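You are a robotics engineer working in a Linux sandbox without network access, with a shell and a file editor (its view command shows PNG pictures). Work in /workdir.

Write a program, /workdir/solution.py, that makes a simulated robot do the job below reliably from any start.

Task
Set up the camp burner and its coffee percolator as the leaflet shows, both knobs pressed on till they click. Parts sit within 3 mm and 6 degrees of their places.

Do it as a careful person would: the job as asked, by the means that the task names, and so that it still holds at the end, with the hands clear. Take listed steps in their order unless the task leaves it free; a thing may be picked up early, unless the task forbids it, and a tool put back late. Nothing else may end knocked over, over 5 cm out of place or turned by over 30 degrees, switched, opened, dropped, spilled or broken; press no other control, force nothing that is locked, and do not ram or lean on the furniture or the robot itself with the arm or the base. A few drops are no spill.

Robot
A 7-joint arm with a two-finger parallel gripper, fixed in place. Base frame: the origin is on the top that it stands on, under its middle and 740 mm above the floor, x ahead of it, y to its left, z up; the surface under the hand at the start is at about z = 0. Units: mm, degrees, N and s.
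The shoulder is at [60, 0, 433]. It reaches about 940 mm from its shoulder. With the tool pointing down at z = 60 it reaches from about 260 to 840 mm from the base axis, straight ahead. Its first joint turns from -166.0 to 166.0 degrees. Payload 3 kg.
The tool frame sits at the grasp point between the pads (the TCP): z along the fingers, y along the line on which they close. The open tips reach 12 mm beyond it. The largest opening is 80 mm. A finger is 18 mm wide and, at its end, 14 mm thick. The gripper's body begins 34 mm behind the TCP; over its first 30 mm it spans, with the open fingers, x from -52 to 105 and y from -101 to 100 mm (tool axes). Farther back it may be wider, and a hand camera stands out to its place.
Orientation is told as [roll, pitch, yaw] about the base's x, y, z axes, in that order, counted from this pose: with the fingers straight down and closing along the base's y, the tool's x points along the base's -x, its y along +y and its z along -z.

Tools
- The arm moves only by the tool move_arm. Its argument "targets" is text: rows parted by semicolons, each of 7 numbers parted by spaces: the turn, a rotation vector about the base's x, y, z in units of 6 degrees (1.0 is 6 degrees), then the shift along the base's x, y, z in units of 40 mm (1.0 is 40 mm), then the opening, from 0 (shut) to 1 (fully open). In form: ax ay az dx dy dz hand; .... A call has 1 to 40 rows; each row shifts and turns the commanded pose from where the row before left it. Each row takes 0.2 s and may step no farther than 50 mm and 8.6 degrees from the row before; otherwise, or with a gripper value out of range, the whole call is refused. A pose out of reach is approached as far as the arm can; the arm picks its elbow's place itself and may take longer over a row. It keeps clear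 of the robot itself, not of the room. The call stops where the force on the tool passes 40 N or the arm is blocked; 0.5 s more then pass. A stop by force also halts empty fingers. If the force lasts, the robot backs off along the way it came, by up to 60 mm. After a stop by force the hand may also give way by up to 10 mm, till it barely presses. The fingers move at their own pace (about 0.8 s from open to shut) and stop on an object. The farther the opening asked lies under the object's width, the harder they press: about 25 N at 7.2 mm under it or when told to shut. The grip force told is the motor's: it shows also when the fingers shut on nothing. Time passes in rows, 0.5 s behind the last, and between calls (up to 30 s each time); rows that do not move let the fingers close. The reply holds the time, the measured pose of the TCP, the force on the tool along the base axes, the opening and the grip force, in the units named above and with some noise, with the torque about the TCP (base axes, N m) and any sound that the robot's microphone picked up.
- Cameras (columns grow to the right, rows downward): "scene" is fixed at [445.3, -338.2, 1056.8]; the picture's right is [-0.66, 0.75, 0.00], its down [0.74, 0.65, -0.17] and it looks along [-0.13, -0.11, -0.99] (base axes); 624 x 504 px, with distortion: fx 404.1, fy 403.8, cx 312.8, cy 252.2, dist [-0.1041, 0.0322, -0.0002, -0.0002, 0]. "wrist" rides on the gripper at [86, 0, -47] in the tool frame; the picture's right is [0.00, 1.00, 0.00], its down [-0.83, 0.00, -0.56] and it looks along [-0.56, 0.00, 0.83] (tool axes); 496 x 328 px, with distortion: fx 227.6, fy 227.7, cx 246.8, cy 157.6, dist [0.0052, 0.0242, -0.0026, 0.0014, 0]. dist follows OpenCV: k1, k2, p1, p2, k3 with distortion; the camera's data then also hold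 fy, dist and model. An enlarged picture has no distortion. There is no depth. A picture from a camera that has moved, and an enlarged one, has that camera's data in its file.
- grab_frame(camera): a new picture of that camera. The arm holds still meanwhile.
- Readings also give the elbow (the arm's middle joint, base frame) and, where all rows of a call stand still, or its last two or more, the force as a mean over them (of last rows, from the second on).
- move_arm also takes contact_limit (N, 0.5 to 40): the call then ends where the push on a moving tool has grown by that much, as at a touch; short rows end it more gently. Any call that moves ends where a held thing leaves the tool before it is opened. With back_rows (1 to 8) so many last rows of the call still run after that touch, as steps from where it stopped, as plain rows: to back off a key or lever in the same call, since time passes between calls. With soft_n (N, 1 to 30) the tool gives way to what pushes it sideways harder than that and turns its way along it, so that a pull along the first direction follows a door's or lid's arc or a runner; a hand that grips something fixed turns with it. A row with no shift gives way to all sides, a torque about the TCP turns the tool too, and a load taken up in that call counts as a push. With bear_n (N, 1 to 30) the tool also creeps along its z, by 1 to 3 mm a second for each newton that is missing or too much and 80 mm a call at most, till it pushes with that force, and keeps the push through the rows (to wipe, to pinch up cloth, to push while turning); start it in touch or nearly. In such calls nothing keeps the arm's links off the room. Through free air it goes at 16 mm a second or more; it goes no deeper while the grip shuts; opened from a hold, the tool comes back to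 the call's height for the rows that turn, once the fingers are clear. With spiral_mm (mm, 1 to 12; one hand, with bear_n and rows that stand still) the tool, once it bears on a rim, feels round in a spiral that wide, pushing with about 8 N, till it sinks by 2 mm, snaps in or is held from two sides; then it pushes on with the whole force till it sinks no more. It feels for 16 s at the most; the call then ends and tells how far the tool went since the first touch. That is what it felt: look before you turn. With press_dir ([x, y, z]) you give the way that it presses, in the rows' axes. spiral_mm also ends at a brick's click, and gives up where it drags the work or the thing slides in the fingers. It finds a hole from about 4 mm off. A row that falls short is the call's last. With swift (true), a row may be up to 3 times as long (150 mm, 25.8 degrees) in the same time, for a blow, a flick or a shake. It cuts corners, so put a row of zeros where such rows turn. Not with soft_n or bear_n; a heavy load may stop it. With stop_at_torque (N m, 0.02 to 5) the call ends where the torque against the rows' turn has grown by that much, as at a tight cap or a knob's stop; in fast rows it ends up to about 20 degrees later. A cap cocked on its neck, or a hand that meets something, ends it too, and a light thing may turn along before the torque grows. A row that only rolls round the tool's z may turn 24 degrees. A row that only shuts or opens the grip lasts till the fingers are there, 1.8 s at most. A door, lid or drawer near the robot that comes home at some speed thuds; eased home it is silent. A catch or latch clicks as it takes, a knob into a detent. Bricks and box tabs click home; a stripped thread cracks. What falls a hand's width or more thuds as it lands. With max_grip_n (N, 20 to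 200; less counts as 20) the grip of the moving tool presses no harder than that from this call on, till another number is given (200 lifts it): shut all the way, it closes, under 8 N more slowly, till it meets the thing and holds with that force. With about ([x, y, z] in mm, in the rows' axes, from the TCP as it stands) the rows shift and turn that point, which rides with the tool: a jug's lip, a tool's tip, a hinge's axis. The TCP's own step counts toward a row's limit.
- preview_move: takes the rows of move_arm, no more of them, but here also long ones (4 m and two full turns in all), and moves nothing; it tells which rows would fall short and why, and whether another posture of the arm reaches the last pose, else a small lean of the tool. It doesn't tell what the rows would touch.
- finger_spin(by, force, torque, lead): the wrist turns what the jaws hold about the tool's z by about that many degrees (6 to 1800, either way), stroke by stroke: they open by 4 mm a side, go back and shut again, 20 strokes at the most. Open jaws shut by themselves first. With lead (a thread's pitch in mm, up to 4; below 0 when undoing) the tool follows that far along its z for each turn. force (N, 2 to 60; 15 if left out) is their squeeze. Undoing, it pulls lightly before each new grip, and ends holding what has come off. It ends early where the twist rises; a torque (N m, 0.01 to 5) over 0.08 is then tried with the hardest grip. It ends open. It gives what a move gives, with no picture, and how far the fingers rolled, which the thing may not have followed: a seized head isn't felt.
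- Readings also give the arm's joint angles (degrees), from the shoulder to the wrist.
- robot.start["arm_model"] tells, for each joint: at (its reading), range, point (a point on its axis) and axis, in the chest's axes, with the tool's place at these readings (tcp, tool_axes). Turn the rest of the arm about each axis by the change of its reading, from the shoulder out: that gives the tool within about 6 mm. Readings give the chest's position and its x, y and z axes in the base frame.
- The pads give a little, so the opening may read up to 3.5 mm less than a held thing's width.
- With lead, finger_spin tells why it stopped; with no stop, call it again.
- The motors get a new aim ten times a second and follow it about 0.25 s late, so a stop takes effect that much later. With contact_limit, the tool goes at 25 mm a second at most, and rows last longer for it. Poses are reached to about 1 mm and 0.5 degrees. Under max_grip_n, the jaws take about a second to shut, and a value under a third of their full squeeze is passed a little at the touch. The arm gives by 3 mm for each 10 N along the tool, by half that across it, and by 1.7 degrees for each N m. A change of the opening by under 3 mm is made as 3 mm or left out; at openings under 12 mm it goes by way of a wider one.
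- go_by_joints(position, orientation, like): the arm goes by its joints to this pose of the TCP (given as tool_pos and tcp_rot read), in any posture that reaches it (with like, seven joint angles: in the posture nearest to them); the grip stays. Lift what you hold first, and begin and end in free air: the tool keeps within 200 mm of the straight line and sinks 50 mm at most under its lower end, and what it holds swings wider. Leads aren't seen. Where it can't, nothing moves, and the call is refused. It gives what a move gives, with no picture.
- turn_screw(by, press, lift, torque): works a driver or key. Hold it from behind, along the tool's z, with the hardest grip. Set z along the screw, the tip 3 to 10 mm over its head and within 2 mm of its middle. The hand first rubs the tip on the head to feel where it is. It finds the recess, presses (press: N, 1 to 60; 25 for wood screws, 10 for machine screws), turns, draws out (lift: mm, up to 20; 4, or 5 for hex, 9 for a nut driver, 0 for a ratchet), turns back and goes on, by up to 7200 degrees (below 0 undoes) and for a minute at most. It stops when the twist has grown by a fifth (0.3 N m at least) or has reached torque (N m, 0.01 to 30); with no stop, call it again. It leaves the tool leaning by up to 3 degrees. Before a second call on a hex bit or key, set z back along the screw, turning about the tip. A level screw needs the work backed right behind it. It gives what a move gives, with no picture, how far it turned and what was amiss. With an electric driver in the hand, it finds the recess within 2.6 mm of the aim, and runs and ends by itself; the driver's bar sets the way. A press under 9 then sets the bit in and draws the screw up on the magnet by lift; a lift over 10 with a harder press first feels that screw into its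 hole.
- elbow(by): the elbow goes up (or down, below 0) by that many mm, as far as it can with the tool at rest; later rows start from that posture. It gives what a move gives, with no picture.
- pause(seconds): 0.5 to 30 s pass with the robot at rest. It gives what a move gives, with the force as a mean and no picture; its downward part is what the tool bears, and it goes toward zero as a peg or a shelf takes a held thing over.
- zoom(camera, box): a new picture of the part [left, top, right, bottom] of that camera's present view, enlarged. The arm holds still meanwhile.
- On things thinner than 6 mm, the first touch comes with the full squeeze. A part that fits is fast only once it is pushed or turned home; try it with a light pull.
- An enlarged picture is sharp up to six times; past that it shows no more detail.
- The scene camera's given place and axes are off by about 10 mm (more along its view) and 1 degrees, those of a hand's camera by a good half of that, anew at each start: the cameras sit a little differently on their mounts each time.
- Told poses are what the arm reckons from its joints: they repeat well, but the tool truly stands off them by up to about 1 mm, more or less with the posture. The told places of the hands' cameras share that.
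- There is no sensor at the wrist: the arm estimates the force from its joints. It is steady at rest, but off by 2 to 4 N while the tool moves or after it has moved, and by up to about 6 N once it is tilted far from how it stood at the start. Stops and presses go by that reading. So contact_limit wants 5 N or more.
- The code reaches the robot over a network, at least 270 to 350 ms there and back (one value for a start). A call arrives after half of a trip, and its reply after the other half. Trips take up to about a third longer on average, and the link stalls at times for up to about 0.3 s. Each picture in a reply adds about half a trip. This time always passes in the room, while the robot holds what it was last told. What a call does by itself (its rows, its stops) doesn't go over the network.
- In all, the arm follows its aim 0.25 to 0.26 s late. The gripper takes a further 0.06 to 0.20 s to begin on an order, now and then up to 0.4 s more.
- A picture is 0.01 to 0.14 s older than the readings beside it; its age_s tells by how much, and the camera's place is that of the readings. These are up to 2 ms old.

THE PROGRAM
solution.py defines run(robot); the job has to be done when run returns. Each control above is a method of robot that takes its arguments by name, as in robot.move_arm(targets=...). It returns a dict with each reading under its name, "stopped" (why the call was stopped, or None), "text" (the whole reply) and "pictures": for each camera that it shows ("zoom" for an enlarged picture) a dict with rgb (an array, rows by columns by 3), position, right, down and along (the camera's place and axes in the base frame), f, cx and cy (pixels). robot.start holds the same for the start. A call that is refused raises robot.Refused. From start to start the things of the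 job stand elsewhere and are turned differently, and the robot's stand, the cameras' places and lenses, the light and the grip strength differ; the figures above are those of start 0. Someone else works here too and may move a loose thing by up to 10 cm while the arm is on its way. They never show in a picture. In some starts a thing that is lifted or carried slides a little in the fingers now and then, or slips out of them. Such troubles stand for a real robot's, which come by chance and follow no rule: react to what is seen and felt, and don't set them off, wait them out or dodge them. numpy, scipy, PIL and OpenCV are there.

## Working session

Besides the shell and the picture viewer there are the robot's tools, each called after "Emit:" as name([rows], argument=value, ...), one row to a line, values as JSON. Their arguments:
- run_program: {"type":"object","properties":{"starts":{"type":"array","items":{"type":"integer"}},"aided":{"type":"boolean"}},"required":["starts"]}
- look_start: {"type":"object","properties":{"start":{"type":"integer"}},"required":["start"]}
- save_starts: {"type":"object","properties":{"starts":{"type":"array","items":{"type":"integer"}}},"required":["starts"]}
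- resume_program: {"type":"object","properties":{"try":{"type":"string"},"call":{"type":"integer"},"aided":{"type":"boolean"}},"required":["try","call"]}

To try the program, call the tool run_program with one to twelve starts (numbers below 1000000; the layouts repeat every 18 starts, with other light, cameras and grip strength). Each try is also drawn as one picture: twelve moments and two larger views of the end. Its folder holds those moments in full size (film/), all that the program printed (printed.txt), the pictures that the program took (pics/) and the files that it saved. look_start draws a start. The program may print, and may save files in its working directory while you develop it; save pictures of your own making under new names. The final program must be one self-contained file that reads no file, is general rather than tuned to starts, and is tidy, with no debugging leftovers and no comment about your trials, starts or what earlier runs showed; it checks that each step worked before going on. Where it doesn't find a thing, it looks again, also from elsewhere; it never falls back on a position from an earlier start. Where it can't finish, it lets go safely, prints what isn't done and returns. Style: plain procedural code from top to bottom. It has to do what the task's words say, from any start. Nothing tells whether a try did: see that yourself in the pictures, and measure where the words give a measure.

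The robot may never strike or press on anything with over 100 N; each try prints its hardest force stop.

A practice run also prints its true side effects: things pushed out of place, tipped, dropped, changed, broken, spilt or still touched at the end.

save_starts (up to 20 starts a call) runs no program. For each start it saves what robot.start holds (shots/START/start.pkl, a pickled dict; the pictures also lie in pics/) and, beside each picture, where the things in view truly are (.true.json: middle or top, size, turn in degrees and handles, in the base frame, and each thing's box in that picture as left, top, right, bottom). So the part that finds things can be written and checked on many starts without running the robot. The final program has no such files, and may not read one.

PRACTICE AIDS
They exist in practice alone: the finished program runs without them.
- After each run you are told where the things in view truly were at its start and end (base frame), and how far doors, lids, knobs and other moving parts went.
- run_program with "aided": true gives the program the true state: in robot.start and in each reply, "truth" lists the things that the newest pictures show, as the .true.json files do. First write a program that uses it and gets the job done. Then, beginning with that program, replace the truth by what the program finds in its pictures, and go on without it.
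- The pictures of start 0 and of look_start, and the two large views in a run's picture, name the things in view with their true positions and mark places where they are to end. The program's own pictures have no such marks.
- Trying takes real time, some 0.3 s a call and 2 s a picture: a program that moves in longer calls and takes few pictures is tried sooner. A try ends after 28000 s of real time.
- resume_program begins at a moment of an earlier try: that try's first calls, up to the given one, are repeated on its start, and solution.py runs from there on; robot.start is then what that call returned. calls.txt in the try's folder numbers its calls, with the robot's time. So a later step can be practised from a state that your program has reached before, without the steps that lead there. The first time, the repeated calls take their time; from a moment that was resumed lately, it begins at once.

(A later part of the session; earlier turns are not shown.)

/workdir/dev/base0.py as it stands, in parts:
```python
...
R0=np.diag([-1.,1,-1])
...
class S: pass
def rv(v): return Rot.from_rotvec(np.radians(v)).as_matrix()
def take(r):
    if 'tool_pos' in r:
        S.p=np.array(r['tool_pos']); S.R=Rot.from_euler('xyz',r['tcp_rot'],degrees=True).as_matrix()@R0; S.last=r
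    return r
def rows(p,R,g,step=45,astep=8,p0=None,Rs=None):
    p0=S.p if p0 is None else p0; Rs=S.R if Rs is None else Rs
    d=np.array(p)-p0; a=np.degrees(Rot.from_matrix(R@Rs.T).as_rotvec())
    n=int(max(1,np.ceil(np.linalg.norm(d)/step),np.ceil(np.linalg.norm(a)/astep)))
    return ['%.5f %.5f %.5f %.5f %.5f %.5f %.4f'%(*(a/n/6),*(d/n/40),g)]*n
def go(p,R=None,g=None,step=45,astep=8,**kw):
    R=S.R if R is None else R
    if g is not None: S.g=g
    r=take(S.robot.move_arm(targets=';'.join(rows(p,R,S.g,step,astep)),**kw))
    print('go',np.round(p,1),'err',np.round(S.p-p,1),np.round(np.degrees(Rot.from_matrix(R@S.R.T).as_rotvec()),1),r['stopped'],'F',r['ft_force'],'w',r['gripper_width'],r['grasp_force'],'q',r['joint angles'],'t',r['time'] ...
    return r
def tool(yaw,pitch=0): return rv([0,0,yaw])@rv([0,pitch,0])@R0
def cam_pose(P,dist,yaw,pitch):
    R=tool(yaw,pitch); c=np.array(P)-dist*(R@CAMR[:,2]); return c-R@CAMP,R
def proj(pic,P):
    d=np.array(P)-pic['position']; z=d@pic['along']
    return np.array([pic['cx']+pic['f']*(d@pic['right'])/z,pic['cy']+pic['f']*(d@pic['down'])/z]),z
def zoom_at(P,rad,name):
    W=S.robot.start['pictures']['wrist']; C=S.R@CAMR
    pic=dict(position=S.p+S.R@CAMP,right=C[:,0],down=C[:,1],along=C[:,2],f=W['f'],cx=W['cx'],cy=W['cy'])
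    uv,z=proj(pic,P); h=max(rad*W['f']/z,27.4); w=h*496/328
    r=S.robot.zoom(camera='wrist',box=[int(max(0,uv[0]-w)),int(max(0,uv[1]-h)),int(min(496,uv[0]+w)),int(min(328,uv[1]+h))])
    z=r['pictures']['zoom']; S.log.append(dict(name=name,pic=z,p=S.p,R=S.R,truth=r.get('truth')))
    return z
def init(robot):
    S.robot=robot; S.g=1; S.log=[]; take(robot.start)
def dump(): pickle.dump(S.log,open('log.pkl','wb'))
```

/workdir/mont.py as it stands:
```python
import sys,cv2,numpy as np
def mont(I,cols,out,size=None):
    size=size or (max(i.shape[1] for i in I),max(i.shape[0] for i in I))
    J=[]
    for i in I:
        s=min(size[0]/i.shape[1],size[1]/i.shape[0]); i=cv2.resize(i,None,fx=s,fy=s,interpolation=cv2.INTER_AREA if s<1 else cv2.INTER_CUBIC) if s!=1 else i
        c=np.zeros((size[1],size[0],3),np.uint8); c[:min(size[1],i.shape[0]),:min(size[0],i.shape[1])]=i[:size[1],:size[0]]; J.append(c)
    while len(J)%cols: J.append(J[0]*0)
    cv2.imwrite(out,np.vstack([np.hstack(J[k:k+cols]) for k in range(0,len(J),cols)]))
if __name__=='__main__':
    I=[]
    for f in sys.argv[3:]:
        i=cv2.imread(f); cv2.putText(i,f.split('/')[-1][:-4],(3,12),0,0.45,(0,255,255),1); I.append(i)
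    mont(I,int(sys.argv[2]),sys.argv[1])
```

View /workdir/tmp/a.png

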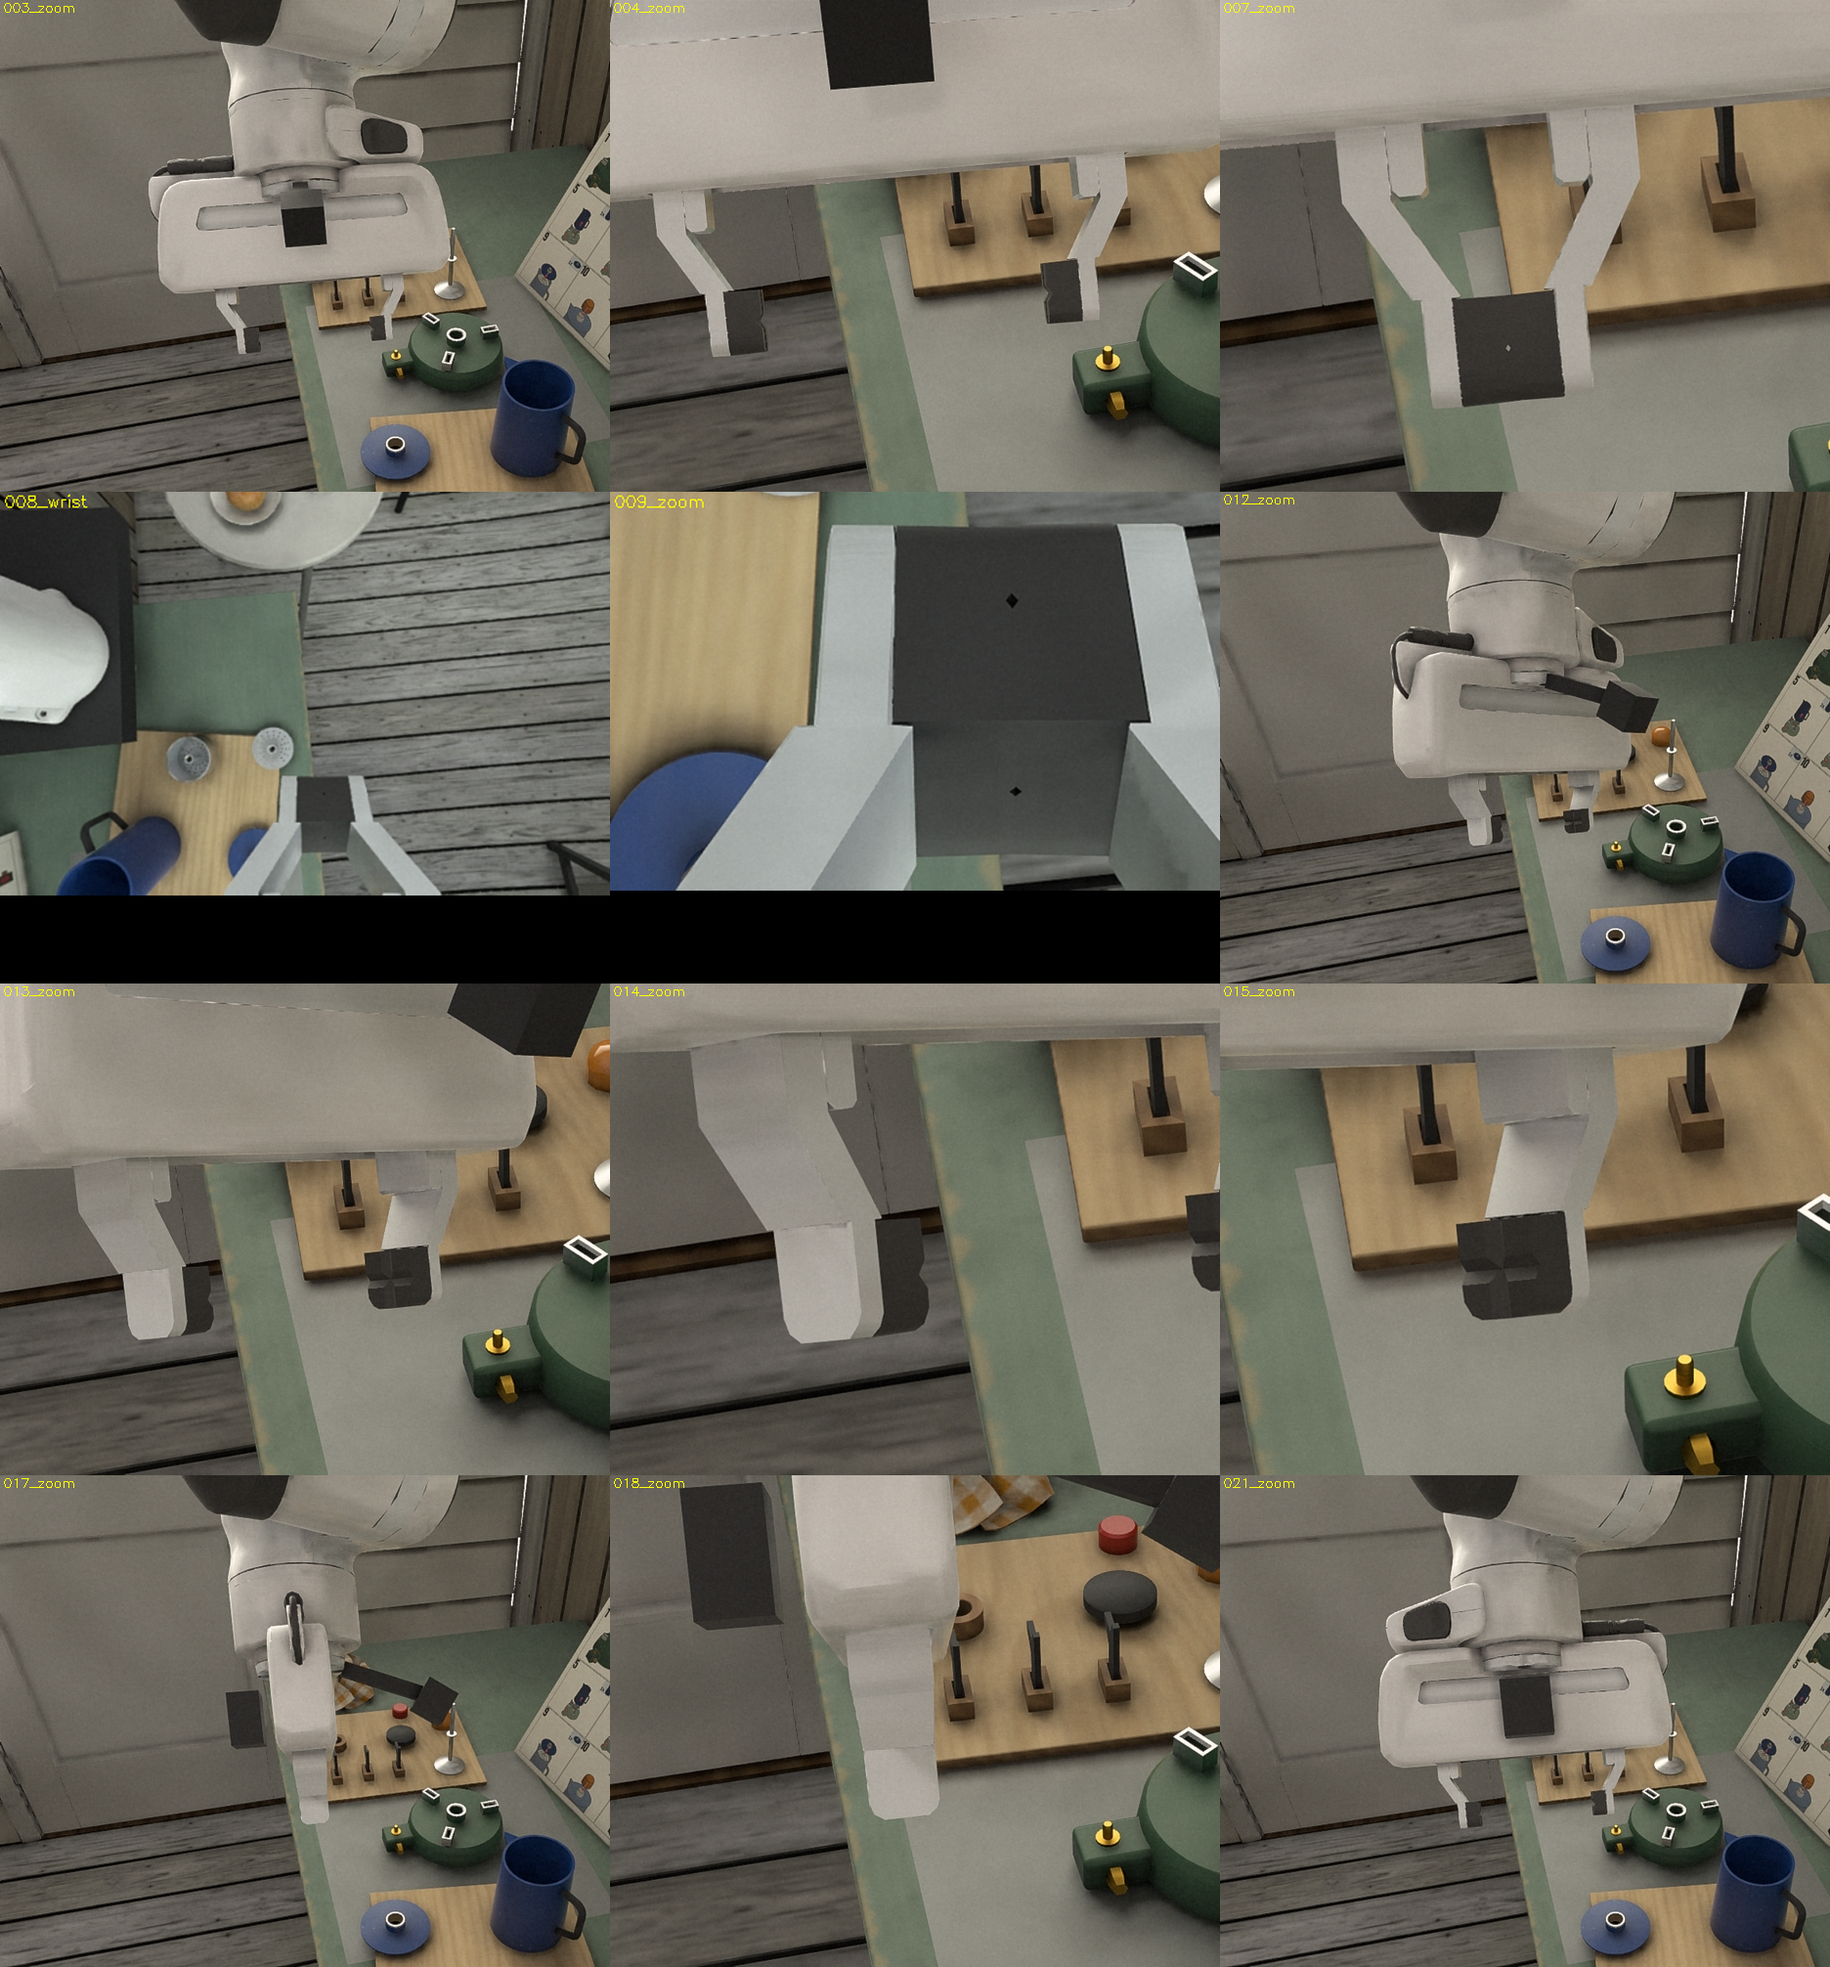

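```bash
cd /workdir
cat > dev/kin0.py <<'E'
def skew(a): return np.array([[0,-a[2],a[1]],[a[2],0,-a[0]],[-a[1],a[0],0.]])
def arm_init(start):
    m=start['arm_model']; S.q0=np.radians(m['at']); S.lim=np.radians(m['range']); c=np.array(start['chest position'])
    S.jp=np.array(m['point'])+c; S.ja=np.array(m['axis']); S.ja/=np.linalg.norm(S.ja,axis=1)[:,None]; S.tcp0=np.array(m['tcp'])+c; S.TR0=np.array(m['tool_axes']).T
def fk(q):
    n=len(q); R=np.tile(np.eye(3),(n,1,1)); t=np.zeros((n,3)); P=[];A=[]
    for j in range(7):
        P.append(R@S.jp[j]+t); A.append(R@S.ja[j]); K=skew(S.ja[j]); a=(q[:,j]-S.q0[j])[:,None,None]
        R=R@(np.eye(3)+np.sin(a)*K+(1-np.cos(a))*(K@K)); t=P[-1]-R@S.jp[j]
    return R@S.tcp0+t,R@S.TR0,np.stack(P,1),np.stack(A,1)
def ik(p,R,margin=4):
    p=np.atleast_2d(p); R=R.reshape(-1,3,3); n=len(p)
    az=np.arctan2(p[:,1],p[:,0]-S.jp[0,0]); yaw=np.arctan2(-R[:,0,1],R[:,1,1])
    q7=(az-yaw-S.lim[6].mean()+np.pi)%(2*np.pi)-np.pi+S.lim[6].mean()
    q=np.zeros((n,7)); q[:,0]=az; q[:,1]=0.5; q[:,3]=2.1; q[:,5]=0.55; q[:,6]=q7
    lo=S.lim[:,0]+np.radians(margin); hi=S.lim[:,1]-np.radians(margin); lo[3]=np.radians(38)
    q=np.clip(q,lo,hi); Wt=np.array([1,1,.15,1,.6,1,1.])
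    for it in range(40):
        tp,tR,P,A=fk(q); e=np.hstack([(p-tp)/300,Rot.from_matrix(R@tR.transpose(0,2,1)).as_rotvec()])
        J=np.concatenate([np.cross(A,tp[:,None]-P)/300,A],2).transpose(0,2,1)*Wt
        dq=(J.transpose(0,2,1)@np.linalg.solve(J@J.transpose(0,2,1)+1e-3*np.eye(6),e[:,:,None]))[:,:,0]*Wt
        q=np.clip(q+dq/np.maximum(1,np.abs(dq).max(1)/0.3)[:,None],lo,hi)
    return q,np.linalg.norm(e,axis=1)*300
def jump(p,R):
    q,e=ik(np.array(p,float),R)
    try:
        t0=S.last['time']
        r=take(S.robot.go_by_joints(position=[float(x) for x in p],orientation=[float(x) for x in Rot.from_matrix(R@R0.T).as_euler('xyz',degrees=True)],like=[float(x) for x in np.degrees(q[0])]))
        print('jump',np.round(p),'ikerr %.1f'%e[0],np.round(np.degrees(q[0])),'got',r['joint angles'],np.round(S.p-p,1),r['stopped'],'dt %.1f'%(r['time']-t0))
        return True
    except S.robot.Refused as x:
        print('refused',np.round(p),'ikerr %.1f'%e[0],np.round(np.degrees(q[0])),x); return False
E
cat > dev/exp3.py <<'E'
def prev(p,R):
    r=S.robot.preview_move(targets=';'.join(rows(p,R,1,15,4))); return r
def run(robot):
    init(robot); arm_init(robot.start)
    go(S.p+[0,0,80])
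    tp,tR,_,_=fk(np.radians([S.last['joint angles']])); print(tp-S.p, tR[0].round(3))
    az=28
    u=np.array([np.cos(np.radians(az)),np.sin(np.radians(az)),0]); o=np.array([60,0,0.])
    for rho,rel,tilt in [(133,180,0),(133,180,10),(133,180,20),(133,180,30),(133,0,20),(133,0,30),(133,90,0),(170,0,10),(170,180,10),(200,0,0),(200,90,0),(200,180,0),(780,180,0),(840,180,-20),(840,180,-30)]:
        Rr=rv(np.cross([0,0,1],u)*tilt)@tool(az+rel)
        P=o+u*rho+[0,0,20]
        H=P+[0,0,170]+u*(60 if rho<500 else -80)
        q,e=ik(P,Rr)
        print('---',rho,rel,tilt,'ik',np.degrees(q[0]).round(),e.round(1))
        if jump(H,Rr):
            r=prev(P,Rr); print(r['text'][:400])
    print({k:v for k,v in r.items() if k!='text'})
E
cat dev/base0.py dev/kin0.py dev/exp3.py > solution.py
```

```text
(no output)
```

Emit:
run_program(starts=[1])

```text
start 1: the program ran to its end; ended at 27 s after 22 calls; force stops 0; side effects: none; picture: runs/007_start1/film.png
truly, at the start (base frame, mm): camp burner middle [506.0, 157.0, 24.0], turned 41.0 degrees; burner head middle [484.0, -18.0, 13.0], turned -148.0 degrees; burner cap middle [177.0, 63.0, 16.0], turned 60.0 degrees; pot support middle [437.0, 3.0, 35.0], turned 45.0 degrees; pot support middle [401.0, 39.0, 35.0], turned 45.0 degrees; pot support middle [366.0, 74.0, 35.0], turned 45.0 degrees; coffee pot middle [461.0, 356.0, 66.0], turned 46.0 degrees; pump stem middle [320.0, 163.0, 68.0], turned 155.0 degrees; coffee basket middle [715.0, 416.0, 27.0], turned 38.0 degrees; spreader plate middle [798.0, 362.0, 14.0], turned 114.0 degrees; pot lid middle [664.0, 234.0, 19.0], turned 111.0 degrees; burner board middle [325.0, 33.0, 12.0], turned 45.0 degrees; yellow cloth middle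 [203.0, -185.0, 19.0], its own corners [[200.0, -194.0, 1.0], [259.0, -119.0, 6.0], [245.0, -112.0, 23.0], [203.0, -290.0, 1.0]], 29% lying open
truly, at the end (base frame, mm): camp burner middle [506.0, 157.0, 24.0], turned 41.0 degrees; burner head middle [484.0, -18.0, 13.0], turned -148.0 degrees; burner cap middle [177.0, 63.0, 16.0], turned 60.0 degrees; pot support middle [437.0, 3.0, 35.0], turned 45.0 degrees; pot support middle [401.0, 39.0, 35.0], turned 45.0 degrees; pot support middle [366.0, 74.0, 35.0], turned 45.0 degrees; coffee pot middle [461.0, 356.0, 66.0], turned 46.0 degrees; pump stem middle [320.0, 163.0, 68.0], turned 155.0 degrees; coffee basket middle [715.0, 416.0, 27.0], turned 38.0 degrees; spreader plate middle [798.0, 362.0, 14.0], turned 114.0 degrees; pot lid middle [664.0, 234.0, 19.0], turned 111.0 degrees; gas knob middle [231.0, 27.0, 16.0], turned -174.0 degrees; lid knob middle [291.0, -49.0, 21.0], turned 22.0 degrees; coffee pot board middle [646.0, 356.0, 4.0], turned 38.0 degrees
7.   0.] got [26.5, -8.8, 1.6, 172.4, 0.7, 46.4, -0.5] [ 0.2  0.3 -0.3] None dt 5.8
would fall short: row 8, 9, 10, 11, 12, 13 (row 8: the arm would meet the robot's body; short by 14.0 mm and 0.0 degrees; no clear posture reaches the last pose from here; it does with the tool turned by [-7.0, 13.0, 0.0] degrees about the base axes)
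--- 133 90 0 ik [ 28.  58.  -0. 170.   0. -29. -90.] [111.6]
refused [230.  91. 190.] ikerr 354.0 [ 28. -95.   0. 170.   0.  79. -90.] it found no way there; nothing moved
--- 170 0 10 ik [ 28.  45.  -0. 170.  -0. -27.   0.] [16.]
refused [263. 108. 190.] ikerr 127.1 [ 28. -18.  -0. 170.  -0.  28.   0.] it found no way there; nothing moved
--- 170 180 10 ik [  28.   45.   -0.  170.   -0.  -27. -180.] [16.1]
refused [263. 108. 190.] ikerr 127.2 [  28.  -18.   -0.  170.    0.   28. -180.] it found no way there; nothing moved
--- 200 0 0 ik [ 28.  49.  -0. 170.  -0. -29.  -0.] [62.1]
refused [290. 122. 190.] ikerr 145.9 [ 28. -17.  -0. 170.  -0.  15.   0.] it found no way there; nothing moved
--- 200 90 0 ik [ 28.  49.  -0. 170.  -0. -29. -90.] [62.]
refused [290. 122. 190.] ikerr 145.6 [ 28. -17.  -0. 170.  -0.  15. -90.] it found no way there; nothing moved
--- 200 180 0 ik [  28.   49.   -0.  170.    0.  -29. -180.] [62.1]
refused [290. 122. 190.] ikerr 146.0 [  28.  -17.   -0.  170.   -0.   15. -180.] it found no way there; nothing moved
--- 780 180 0 ik [  28.   89.    0.   38.   -0.   59. -180.] [67.6]
jump [678. 329. 190.] ikerr 0.0 [  28.   44.    0.   90.    0.   46. -180.] got [27.0, 43.7, 1.2, 90.4, -1.2, 45.7, -179.3] [-0.2 -0.3 -0.2] None dt 7.3
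would fall short: row 13 (row 13: the arm is stretched; short by 4.0 mm and 0.0 degrees; no clear posture reaches the last pose from here; it does with the tool turned by [14.0, -26.0, 0.0] degrees about the base axes)
--- 840 180 -20 ik [  28.   95.    0.   38.   -0.   40. -180.] [102.5]
jump [731. 357. 190.] ikerr 0.0 [  28.   48.   -0.   91.   -0.   22. -180.] got [26.6, 47.6, 1.5, 90.6, -2.5, 21.9, -178.3] [ 0.3 -0.1  0.1] None dt 1.9
would fall short: row 13 (row 13: the arm is stretched; short by 15.0 mm and 0.0 degrees; no clear posture reaches the last pose from here)
--- 840 180 -30 ik [  28.   92.   -0.   38.   -0.   20. -180.] [6.5]
jump [731. 357. 190.] ikerr 0.0 [  28.   47.   -0.   97.   -0.    6. -180.] got [26.6, 47.2, 1.1, 96.8, -3.4, 6.0, -177.4] [ 0.5 -0.2  0.2] None dt 1.7
every row is in reach
{'stopped': None, 'every row is in reach': '', 'pictures': {}}
```

```bash
cd /workdir; head -c 3000 runs/007_start1/printed.txt; cat dev/base0.py dev/kin0.py > tmp/k.py; cd tmp; python3 -c "
from k import *
d=pickle.load(open('../shots/1/start.pkl','rb')); arm_init(d); print(S.jp,S.ja,S.tcp0)
def planar(rho,z,tilt):
    t=np.radians(tilt); zt=np.array([-np.sin(t),-np.cos(t)]); xo=np.array([np.cos(t),-np.sin(t)])
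    W=np.array([rho,z-433.])-207.1*zt-88*xo; D=np.hypot(*W); a=np.hypot(316,82.5); b=np.hypot(384,82.5)
    if D>a+b: return None
    g=np.arccos((a*a+b*b-D*D)/(2*a*b)); q4=np.pi-g+np.arctan(82.5/316)+np.arctan(82.5/384)
    q2=np.arctan2(W[0],W[1])-np.arccos((a*a+D*D-b*b)/(2*a*D))-np.arctan(82.5/316)
    return np.degrees([q2,q4,np.pi-q2-q4+t]).round().astype(int)
for z in (20,60,120,200):
  print('z',z)
  for rho in (133,150,170,200,230,260,300): print(rho,*[planar(rho,z,t) for t in (-10,0,10,20,30,40)])
for z in (20,60,120):
  print('z',z)
  for rho in (740,760,780,800,820,840,860): print(rho,*[planar(rho,z,t) for t in (0,-10,-20,-25,-30,-40)])
"
```

```text
go [484.6  21.3 375.2] err [0. 0. 0.] [-0.   0.1 -0. ] None F [-1.0, 0.3, -2.4] w 80.0 0.0 q [0.3, -17.0, 2.5, 146.0, 1.0, 51.0, 2.1] t 1.1
[[-0.34717634 -0.24908925 -0.60423515]] [[-1.     0.001 -0.   ]
 [ 0.001  1.     0.001]
 [ 0.     0.001 -1.   ]]
--- 133 180 0 ik [  28.   58.    0.  170.    0.  -29. -180.] [111.8]
refused [230.  91. 190.] ikerr 353.9 [  28.  -95.    0.  170.    0.   79. -180.] it found no way there; nothing moved
--- 133 180 10 ik [  28.   51.   -0.  170.   -0.  -29. -180.] [27.7]
jump [230.  91. 190.] ikerr 287.5 [  28.  -55.    0.  170.    0.   50. -180.] got [92.4, 26.3, -76.5, 160.6, -132.7, -32.4, -57.4] [ 0.2 -0.2  0.5] None dt 4.4
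would fall short: row 10, 11, 12, 13 (row 10: the arm would meet the robot's body; short by 10.0 mm and 0.0 degrees; no clear posture reaches the last pose from here; it does with the tool turned by [8.0, 29.0, -4.0] degrees about the base axes)
--- 133 180 20 ik [  28.   43.    0.  170.   -0.  -16. -180.] [24.2]
refused [230.  91. 190.] ikerr 120.3 [  28.  -20.   -0.  170.    0.   39. -180.] it found no way there; nothing moved
--- 133 180 30 ik [  28.   40.    0.  168.    0.    2. -180.] [0.]
jump [230.  91. 190.] ikerr 29.1 [  28.   -9.   -0.  170.    0.   47. -180.] got [28.8, -9.0, -0.6, 172.6, -0.3, 46.2, -179.7] [-0.1  0.6 -0.4] None dt 4.8
would fall short: row 10, 11, 12 (row 10: the arm would meet the robot's body; short by 5.0 mm and 0.0 degrees; no clear posture reaches the last pose from here; it does with the tool turned by [11.0, 6.0, -8.0] degrees about the base axes)
--- 133 0 20 ik [ 28.  43.  -0. 170.  -0. -16.   0.] [24.2]
refused [230.  91. 190.] ikerr 120.2 [ 28. -20.  -0. 170.  -0.  39.   0.] it found no way there; nothing moved
--- 133 0 30 ik [ 28.  40.  -0. 168.  -0.   2.   0.] [0.]
jump [230.  91. 190.] ikerr 29.1 [ 28.  -9.  -0. 170.  -0.  47.   0.] got [26.5, -8.8, 1.6, 172.4, 0.7, 46.4, -0.5] [ 0.2  0.3 -0.3] None dt 5.8
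would fall short: row 8, 9, 10, 11, 12, 13 (row 8: the arm would meet the robot's body; short by 14.0 mm and 0.0 degrees; no clear posture reaches the last pose from here; it does with the tool turned by [-7.0, 13.0, 0.0] degrees about the base axes)
--- 133 90 0 ik [ 28.  58.  -0. 170.   0. -29. -90.] [111.6]
refused [230.  91. 190.] ikerr 354.0 [ 28. -95.   0. 170.   0.  79. -90.] it found no way there; nothing moved
--- 170 0 10 ik [ 28.  45.  -0. 170.  -0. -27.   0.] [16.]
refused [263. 108. 190.] ikerr 127.1 [ 28. -18.  -0. 170.  -0.  28.   0.] it found no way there; nothing moved
--- 170 180 10 ik [  28.   45.   -0.  170.   -0.  -27. -180.] [16.1]
refused [263. 108. 190.] ikerr 127.2 [  28.  -18.   -0.  170.    0.   28. -180.] it found no way there; nothing moved
--- 200 0 0 ik [ 28.  49.  -0. 170.  -0. -29.  -0.] [62.1]
refused [290. 122. 190.] ikerr 145.9 [ 28. -17.  -0. 170.  -0.  15.   0.] it found no way there; nothing moved
--- 200 90 0 ik [ 28.  49.  -0. 170.  -0. -29. -90.] [62.]
refused [290. 122. 190.] ikerr 145.6 [ 28. -17.  -0[[ 6.000e+01  0.000e+00  4.329e+02]
 [ 6.000e+01  0.000e+00  4.329e+02]
 [ 1.690e+01 -1.000e-01  7.460e+02]
 [ 9.860e+01  4.000e+00  7.572e+02]
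 [ 3.968e+02  1.750e+01  5.020e+02]
 [ 3.968e+02  1.750e+01  5.020e+02]
 [ 4.847e+02  2.110e+01  3.950e+02]] [[ 0.00000000e+00  0.00000000e+00  1.00000000e+00]
 [-3.39998035e-03  9.99994220e-01  0.00000000e+00]
 [-1.36295609e-01 -4.99983893e-04  9.90668086e-01]
 [-5.04004007e-02  9.98707940e-01 -6.50005168e-03]
 [ 6.06026893e-01  2.55011316e-02 -7.95035280e-01]
 [-4.19009128e-02  9.99121766e-01  1.00002179e-04]
 [ 1.99999995e-04  9.99999975e-05 -9.99999975e-01]] [484.7  21.2 295. ]
z 20
133 [ 74 172 -76] [ 62 174 -56] [ 51 174 -35] [ 44 172 -16] [ 40 168   2] [ 40 162  18]
150 [ 70 172 -71] [ 58 174 -52] [ 48 173 -31] [ 42 170 -12] [ 39 166   5] [ 39 160  21]
170 [ 65 171 -66] [ 54 172 -47] [ 45 171 -27] [ 40 168  -8] [ 38 163   9] [ 39 157  24]
200 [ 60 170 -59] [ 50 170 -40] [ 42 168 -21] [ 38 165  -3] [ 37 159  14] [ 39 153  28]
230 [ 55 168 -52] [ 46 167 -33] [ 40 165 -15] [ 37 161   2] [ 37 155  18] [ 39 148  33]
260 [ 51 165 -46] [ 43 164 -28] [ 39 161 -10] [ 37 156   7] [ 37 150  22] [ 40 144  37]
300 [ 48 161 -39] [ 41 159 -21] [ 38 156  -4] [ 37 150  13] [ 38 144  28] [ 41 137  42]
z 60
133 [ 66 179 -75] [ 51 181 -52] [ 39 181 -29] [ 31 178  -9] [ 29 173   9] [ 30 167  24]
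150 [ 61 179 -69] [ 47 180 -47] [ 36 179 -25] [ 30 176  -5] [ 28 171  12] [ 29 164  26]
170 [ 56 178 -64] [ 43 179 -42] [ 33 177 -20] [ 28 173  -2] [ 27 168  15] [ 29 161  29]
200 [ 49 176 -55] [ 38 176 -34] [ 31 174 -14] [ 27 169   4] [ 27 164  19] [ 30 157  33]
230 [ 44 174 -48] [ 35 173 -28] [ 29 170  -9] [ 27 165   8] [ 28 159  23] [ 31 152  37]
260 [ 41 171 -42] [ 33 169 -22] [ 28 166  -4] [ 27 160  12] [ 29 154  27] [ 32 147  41]
300 [ 38 166 -34] [ 32 164 -16] [ 29 160   2] [ 28 154  17] [ 30 148  32] [ 34 140  46]
z 120
133 [ 47 190 -67] [ 25 192 -37] [ 11 190 -11] [  7 185   8] [  8 179  23] [ 12 172  35]
150 [ 41 189 -60] [ 21 190 -31] [ 10 188  -7] [  7 183  11] [  9 176  25] [ 13 170  37]
170 [ 34 188 -53] [ 18 188 -26] [  9 185  -4] [  7 180  13] [ 10 173  27] [ 14 167  40]
200 [ 28 186 -43] [ 15 184 -19] [  9 180   0] [  9 175  17] [ 11 168  30] [ 16 162  43]
230 [ 23 183 -36] [ 14 180 -14] [ 10 176   4] [ 10 170  20] [ 13 163  33] [ 18 156  46]
260 [ 21 179 -30] [ 14 176 -10] [ 11 171   8] [ 12 165  23] [ 15 158  36] [ 20 151  49]
300 [ 20 173 -23] [ 15 170  -5] [ 14 165  12] [ 15 158  27] [ 18 151  40] [ 23 144  53]
z 200
133 [-9223372036854775808 -9223372036854775808 -9223372036854775808] [-9223372036854775808 -9223372036854775808 -9223372036854775808] [-53 199  45] [-35 190  45] [-23 183  50] [-13 176  57]
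150 [-9223372036854775808 -9223372036854775808 -9223372036854775808] [-71 205  46] [-42 195  37] [-30 187  42] [-19 180  49] [-10 173  57]
170 [-9223372036854775808 -9223372036854775808 -9223372036854775808] [-43 198  25] [-33 191  32] [-24 184  41] [-16 177  49] [ -7 170  57]
200 [-28 197   1] [-29 192  17] [-24 185  29] [-18 178  40] [-11 171  49] [ -3 165  59]
230 [-19 191  -3] [-21 186  15] [-18 180  28] [-12 173  39] [ -6 166  50] [  1 159  60]
260 [-13 186  -3] [-15 181  14] [-12 174  28] [ -8 168  40] [ -2 161  51] [  5 154  62]
300 [ -7 179  -2] [ -8 174  15] [ -6 167  29] [ -2 161  41] [  3 154  53] [  9 146  64]
z 20
740 [73 63 44] [69 75 26] [68 82 10] [68 85  2] [69 86 -5] [ 72  87 -19]
760 [79 51 50] [73 67 30] [71 76 14] [71 78  6] [72 80 -2] [ 74  81 -16]
780 None [78 57 35] [74 68 18] [74 71 10] [75 73  2] [ 77  75 -12]
800 None [86 41 43] [79 58 23] [78 62 14] [78 65  6] [81 67 -8]
820 None None [86 44 30] [84 51 20] [83 55 12] [85 58 -3]
840 None None None None [92 37 20] [92 44  4]
860 None None None None None None
z 60
740 [67 68 45] [63 80 27] [62 87 11] [62 90  3] [63 92 -4] [ 65  93 -18]
760 [72 58 50] [66 72 31] [65 81 15] [65 84  7] [65 86 -1] [ 68  87 -15]
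780 [80 44 57] [71 64 36] [68 74 18] [68 77 10] [68 79  3] [ 70  81 -12]
800 None [77 52 41] [72 65 23] [71 69 14] [71 72  6] [73 75 -8]
820 None None [77 55 28] [76 60 19] [76 64 11] [77 67 -4]
840 None None [88 35 37] [83 47 26] [81 52 17] [82 57  1]
860 None None None None None [89 42  9]
z 120
740 [59 74 47] [55 85 30] [53 93 14] [53 95  6] [54 98 -1] [ 56 100 -16]
760 [63 65 52] [58 78 34] [56 87 17] [56 90  9] [56 92  2] [ 59  95 -13]
780 [69 53 57] [62 70 38] [59 80 21] [59 83 13] [59 86  5] [ 61  89 -10]
800 None [67 60 42] [63 72 24] [62 76 16] [62 79  8] [64 83 -7]
820 None [74 47 49] [68 64 29] [66 68 20] [66 72 12] [67 76 -3]
840 None None [74 52 34] [72 59 25] [71 63 16] [71 68  1]
860 None None None [79 44 32] [77 51 22] [76 58  6]<string>:8: RuntimeWarning: invalid value encountered in arccos
<string>:9: RuntimeWarning: invalid value encountered in arccos
<string>:10: RuntimeWarning: invalid value encountered in cast
```

```bash
cd /workdir; cat > tmp/rect.py <<'E'
import pickle,numpy as np,cv2,sys
sys.path.insert(0,'/workdir'); from mont import mont
L=pickle.load(open('/workdir/runs/006_start10/log.pkl','rb'))
for i,l in enumerate(L): print(i,l['name'])
def rect(l,ax,off,rng,s):
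    p=l['pic']; a=np.arange(rng[0],rng[1],1/s); b=np.arange(rng[2],rng[3],1/s); A,B=np.meshgrid(a,b)
    X=np.zeros(A.shape+(3,)); X[...,ax]=A; X[...,1-ax]=off; X[...,2]=B
    d=X@l['R'].T+l['p']-p['position']; z=d@p['along']
    im=cv2.remap(p['rgb'],(p['cx']+p['f']*(d@p['right'])/z).astype('f4'),(p['cy']+p['f']*(d@p['down'])/z).astype('f4'),1)[:,:,::-1].copy()
    st=20 if s<5 else 5
    for v in range(-300,300,st):
        x=int((v-rng[0])*s); y=int((v-rng[2])*s)
        ov=im.copy(); cv2.line(ov,(x,0),(x,2000),(0,255,0),1); cv2.line(ov,(0,y),(2000,y),(0,255,0),1); im=cv2.addWeighted(ov,.3,im,.7,0)
        if v%(2*st)==0: cv2.putText(im,str(v),(x,10),0,.35,(0,0,255)); cv2.putText(im,str(v),(0,y),0,.35,(0,0,255))
    return im
mont([rect(L[7],0,0,(-120,130,-220,30),2.6),rect(L[0],1,20,(-125,125,-220,30),2.6),rect(L[2],1,9,(-35,35,-45,25),9.2)],3,'/workdir/tmp/a.png')
E
python3 tmp/rect.py | tr '\n' ' '
```

```text
0 hand 1 fing 2 shut 3 hand 4 fing 5 pad 6 pad 7 hand 8 fing 9 hand 10 fing 
```

View /workdir/tmp/a.png

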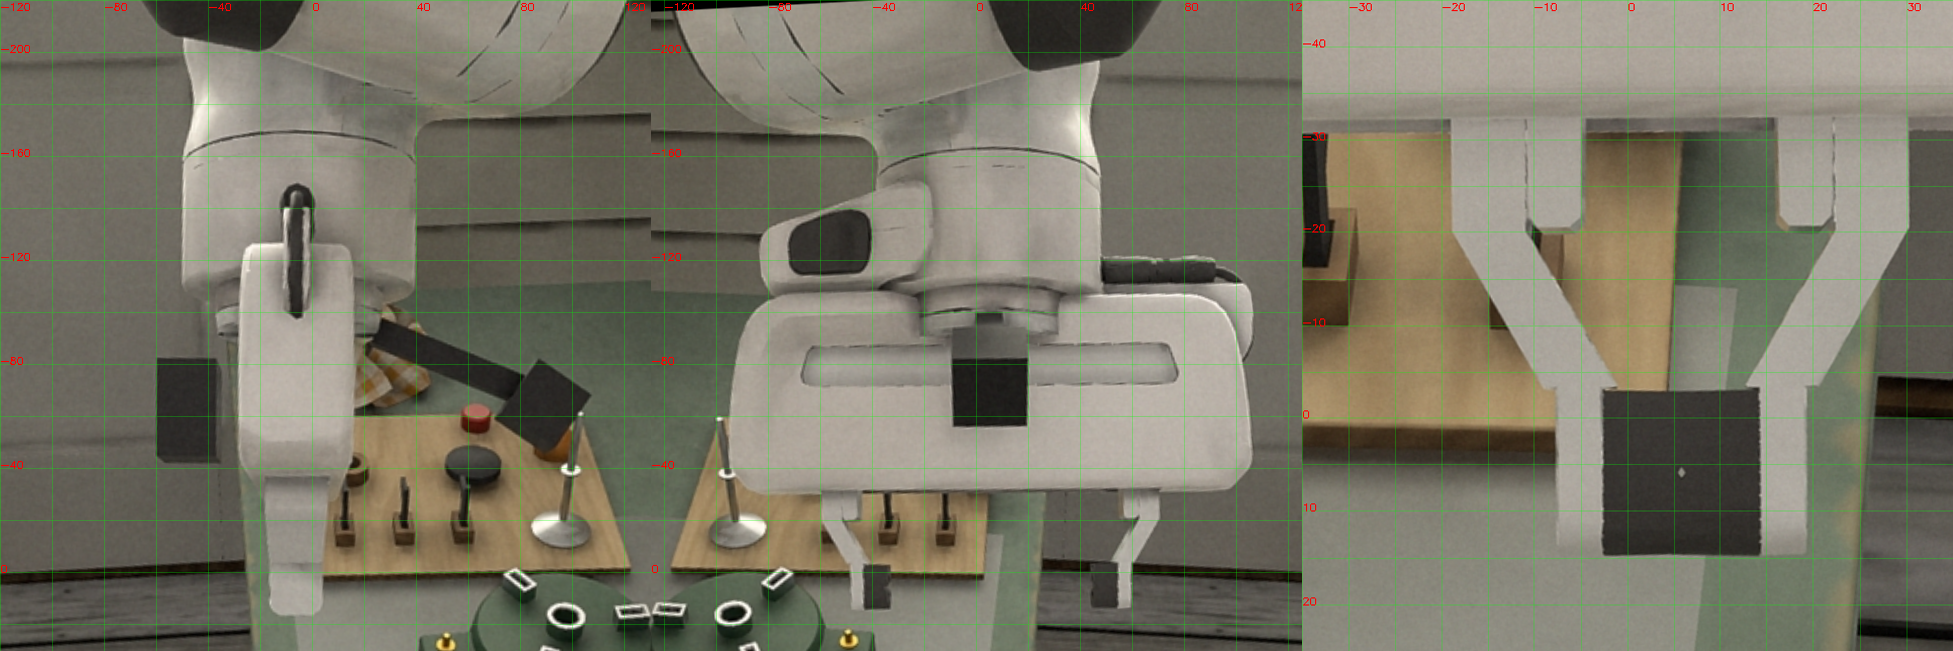

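```bash
cd /workdir
cat > dev/exp4.py <<'E'
def run(robot):
    init(robot); arm_init(robot.start)
    T={}
    for t in robot.start['truth']: T[t['name']]=t
    def cen(n,off=0):
        t=T[n]; a=np.radians(t['yaw']); return np.array(t['centre'])+(np.array([-np.sin(a),np.cos(a),0])*18 if n=='camp burner' else np.array([np.cos(a),np.sin(a),0])*-9 if n=='coffee pot' else 0)
    go(S.p+[0,0,80])
    B=cen('camp burner'); by=T['camp burner']['yaw']
    J=np.array([60,0,0.]); near=lambda n: n in T and np.linalg.norm(cen(n)-J)<560
    lf=B+rv([0,0,by])@[0,300,0]
    todo=[('camp burner',B+[0,0,15],85,230),('camp burner',B+rv([0,0,by])@[0,-90,8],25,220),('camp burner',B+[0,0,24],22,200),('camp burner',B+rv([0,0,by])@[0,50,24],22,200)]
    for n,rad,dist in [('burner head',32,220),('burner cap',32,220),('gas knob',24,220),('lid knob',26,220),('pump stem',70,250),('pot support',36,220),('coffee pot',95,290),('pot lid',52,220),('spreader plate',42,220),('coffee basket',46,220)]:
        if near(n): todo.append((n,cen(n),rad,dist))
    for n,P,rad,dist in todo:
        az=np.degrees(np.arctan2(P[1],P[0]-60)); got=0
        for rel,pitch in [(0,34),(0,0),(90,0),(180,0),(180,-25),(90,-25),(-90,-25),(-90,0),(0,-25),(180,34),(135,-25)]:
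            p,R=cam_pose(P,dist*(1.25 if pitch<0 else 1),az+rel,pitch)
            pts=np.array([[0,0,12],[0,100,-34],[0,-100,-34],[105,0,-50],[0,0,-200]])@R.T+p
            if pts[:,2].min()<140 or ((pts-B)@rv([0,0,by])[:,1]).max()>200: continue
            q,e=ik(p,R)
            if e[0]>.5 or got>=(6 if rad>30 else 4): continue
            if jump(p,R):
                robot.pause(seconds=0.5); z=zoom_at(P,rad,n); S.log[-1]['T']=T[n]; S.log[-1]['P']=P; got+=1
    for g,box in ((1,[85,215,175,275]),(1,[315,215,405,275]),(0.2,[185,215,305,295])):
        go(S.p,g=g); go(S.p); S.log.append(dict(name='fingers',pic=robot.zoom(camera='wrist',box=box)['pictures']['zoom'],p=S.p,R=S.R,w=S.last['gripper_width']))
    sc=robot.start['pictures']['scene']; uv,z=proj(sc,T['percolator leaflet']['centre']) if 'percolator leaflet' in T else (None,0)
    for l in S.log: l.pop('truth',None)
    dump()
E
cat dev/base0.py dev/kin0.py dev/exp4.py > solution.py
```

```text
(no output)
```

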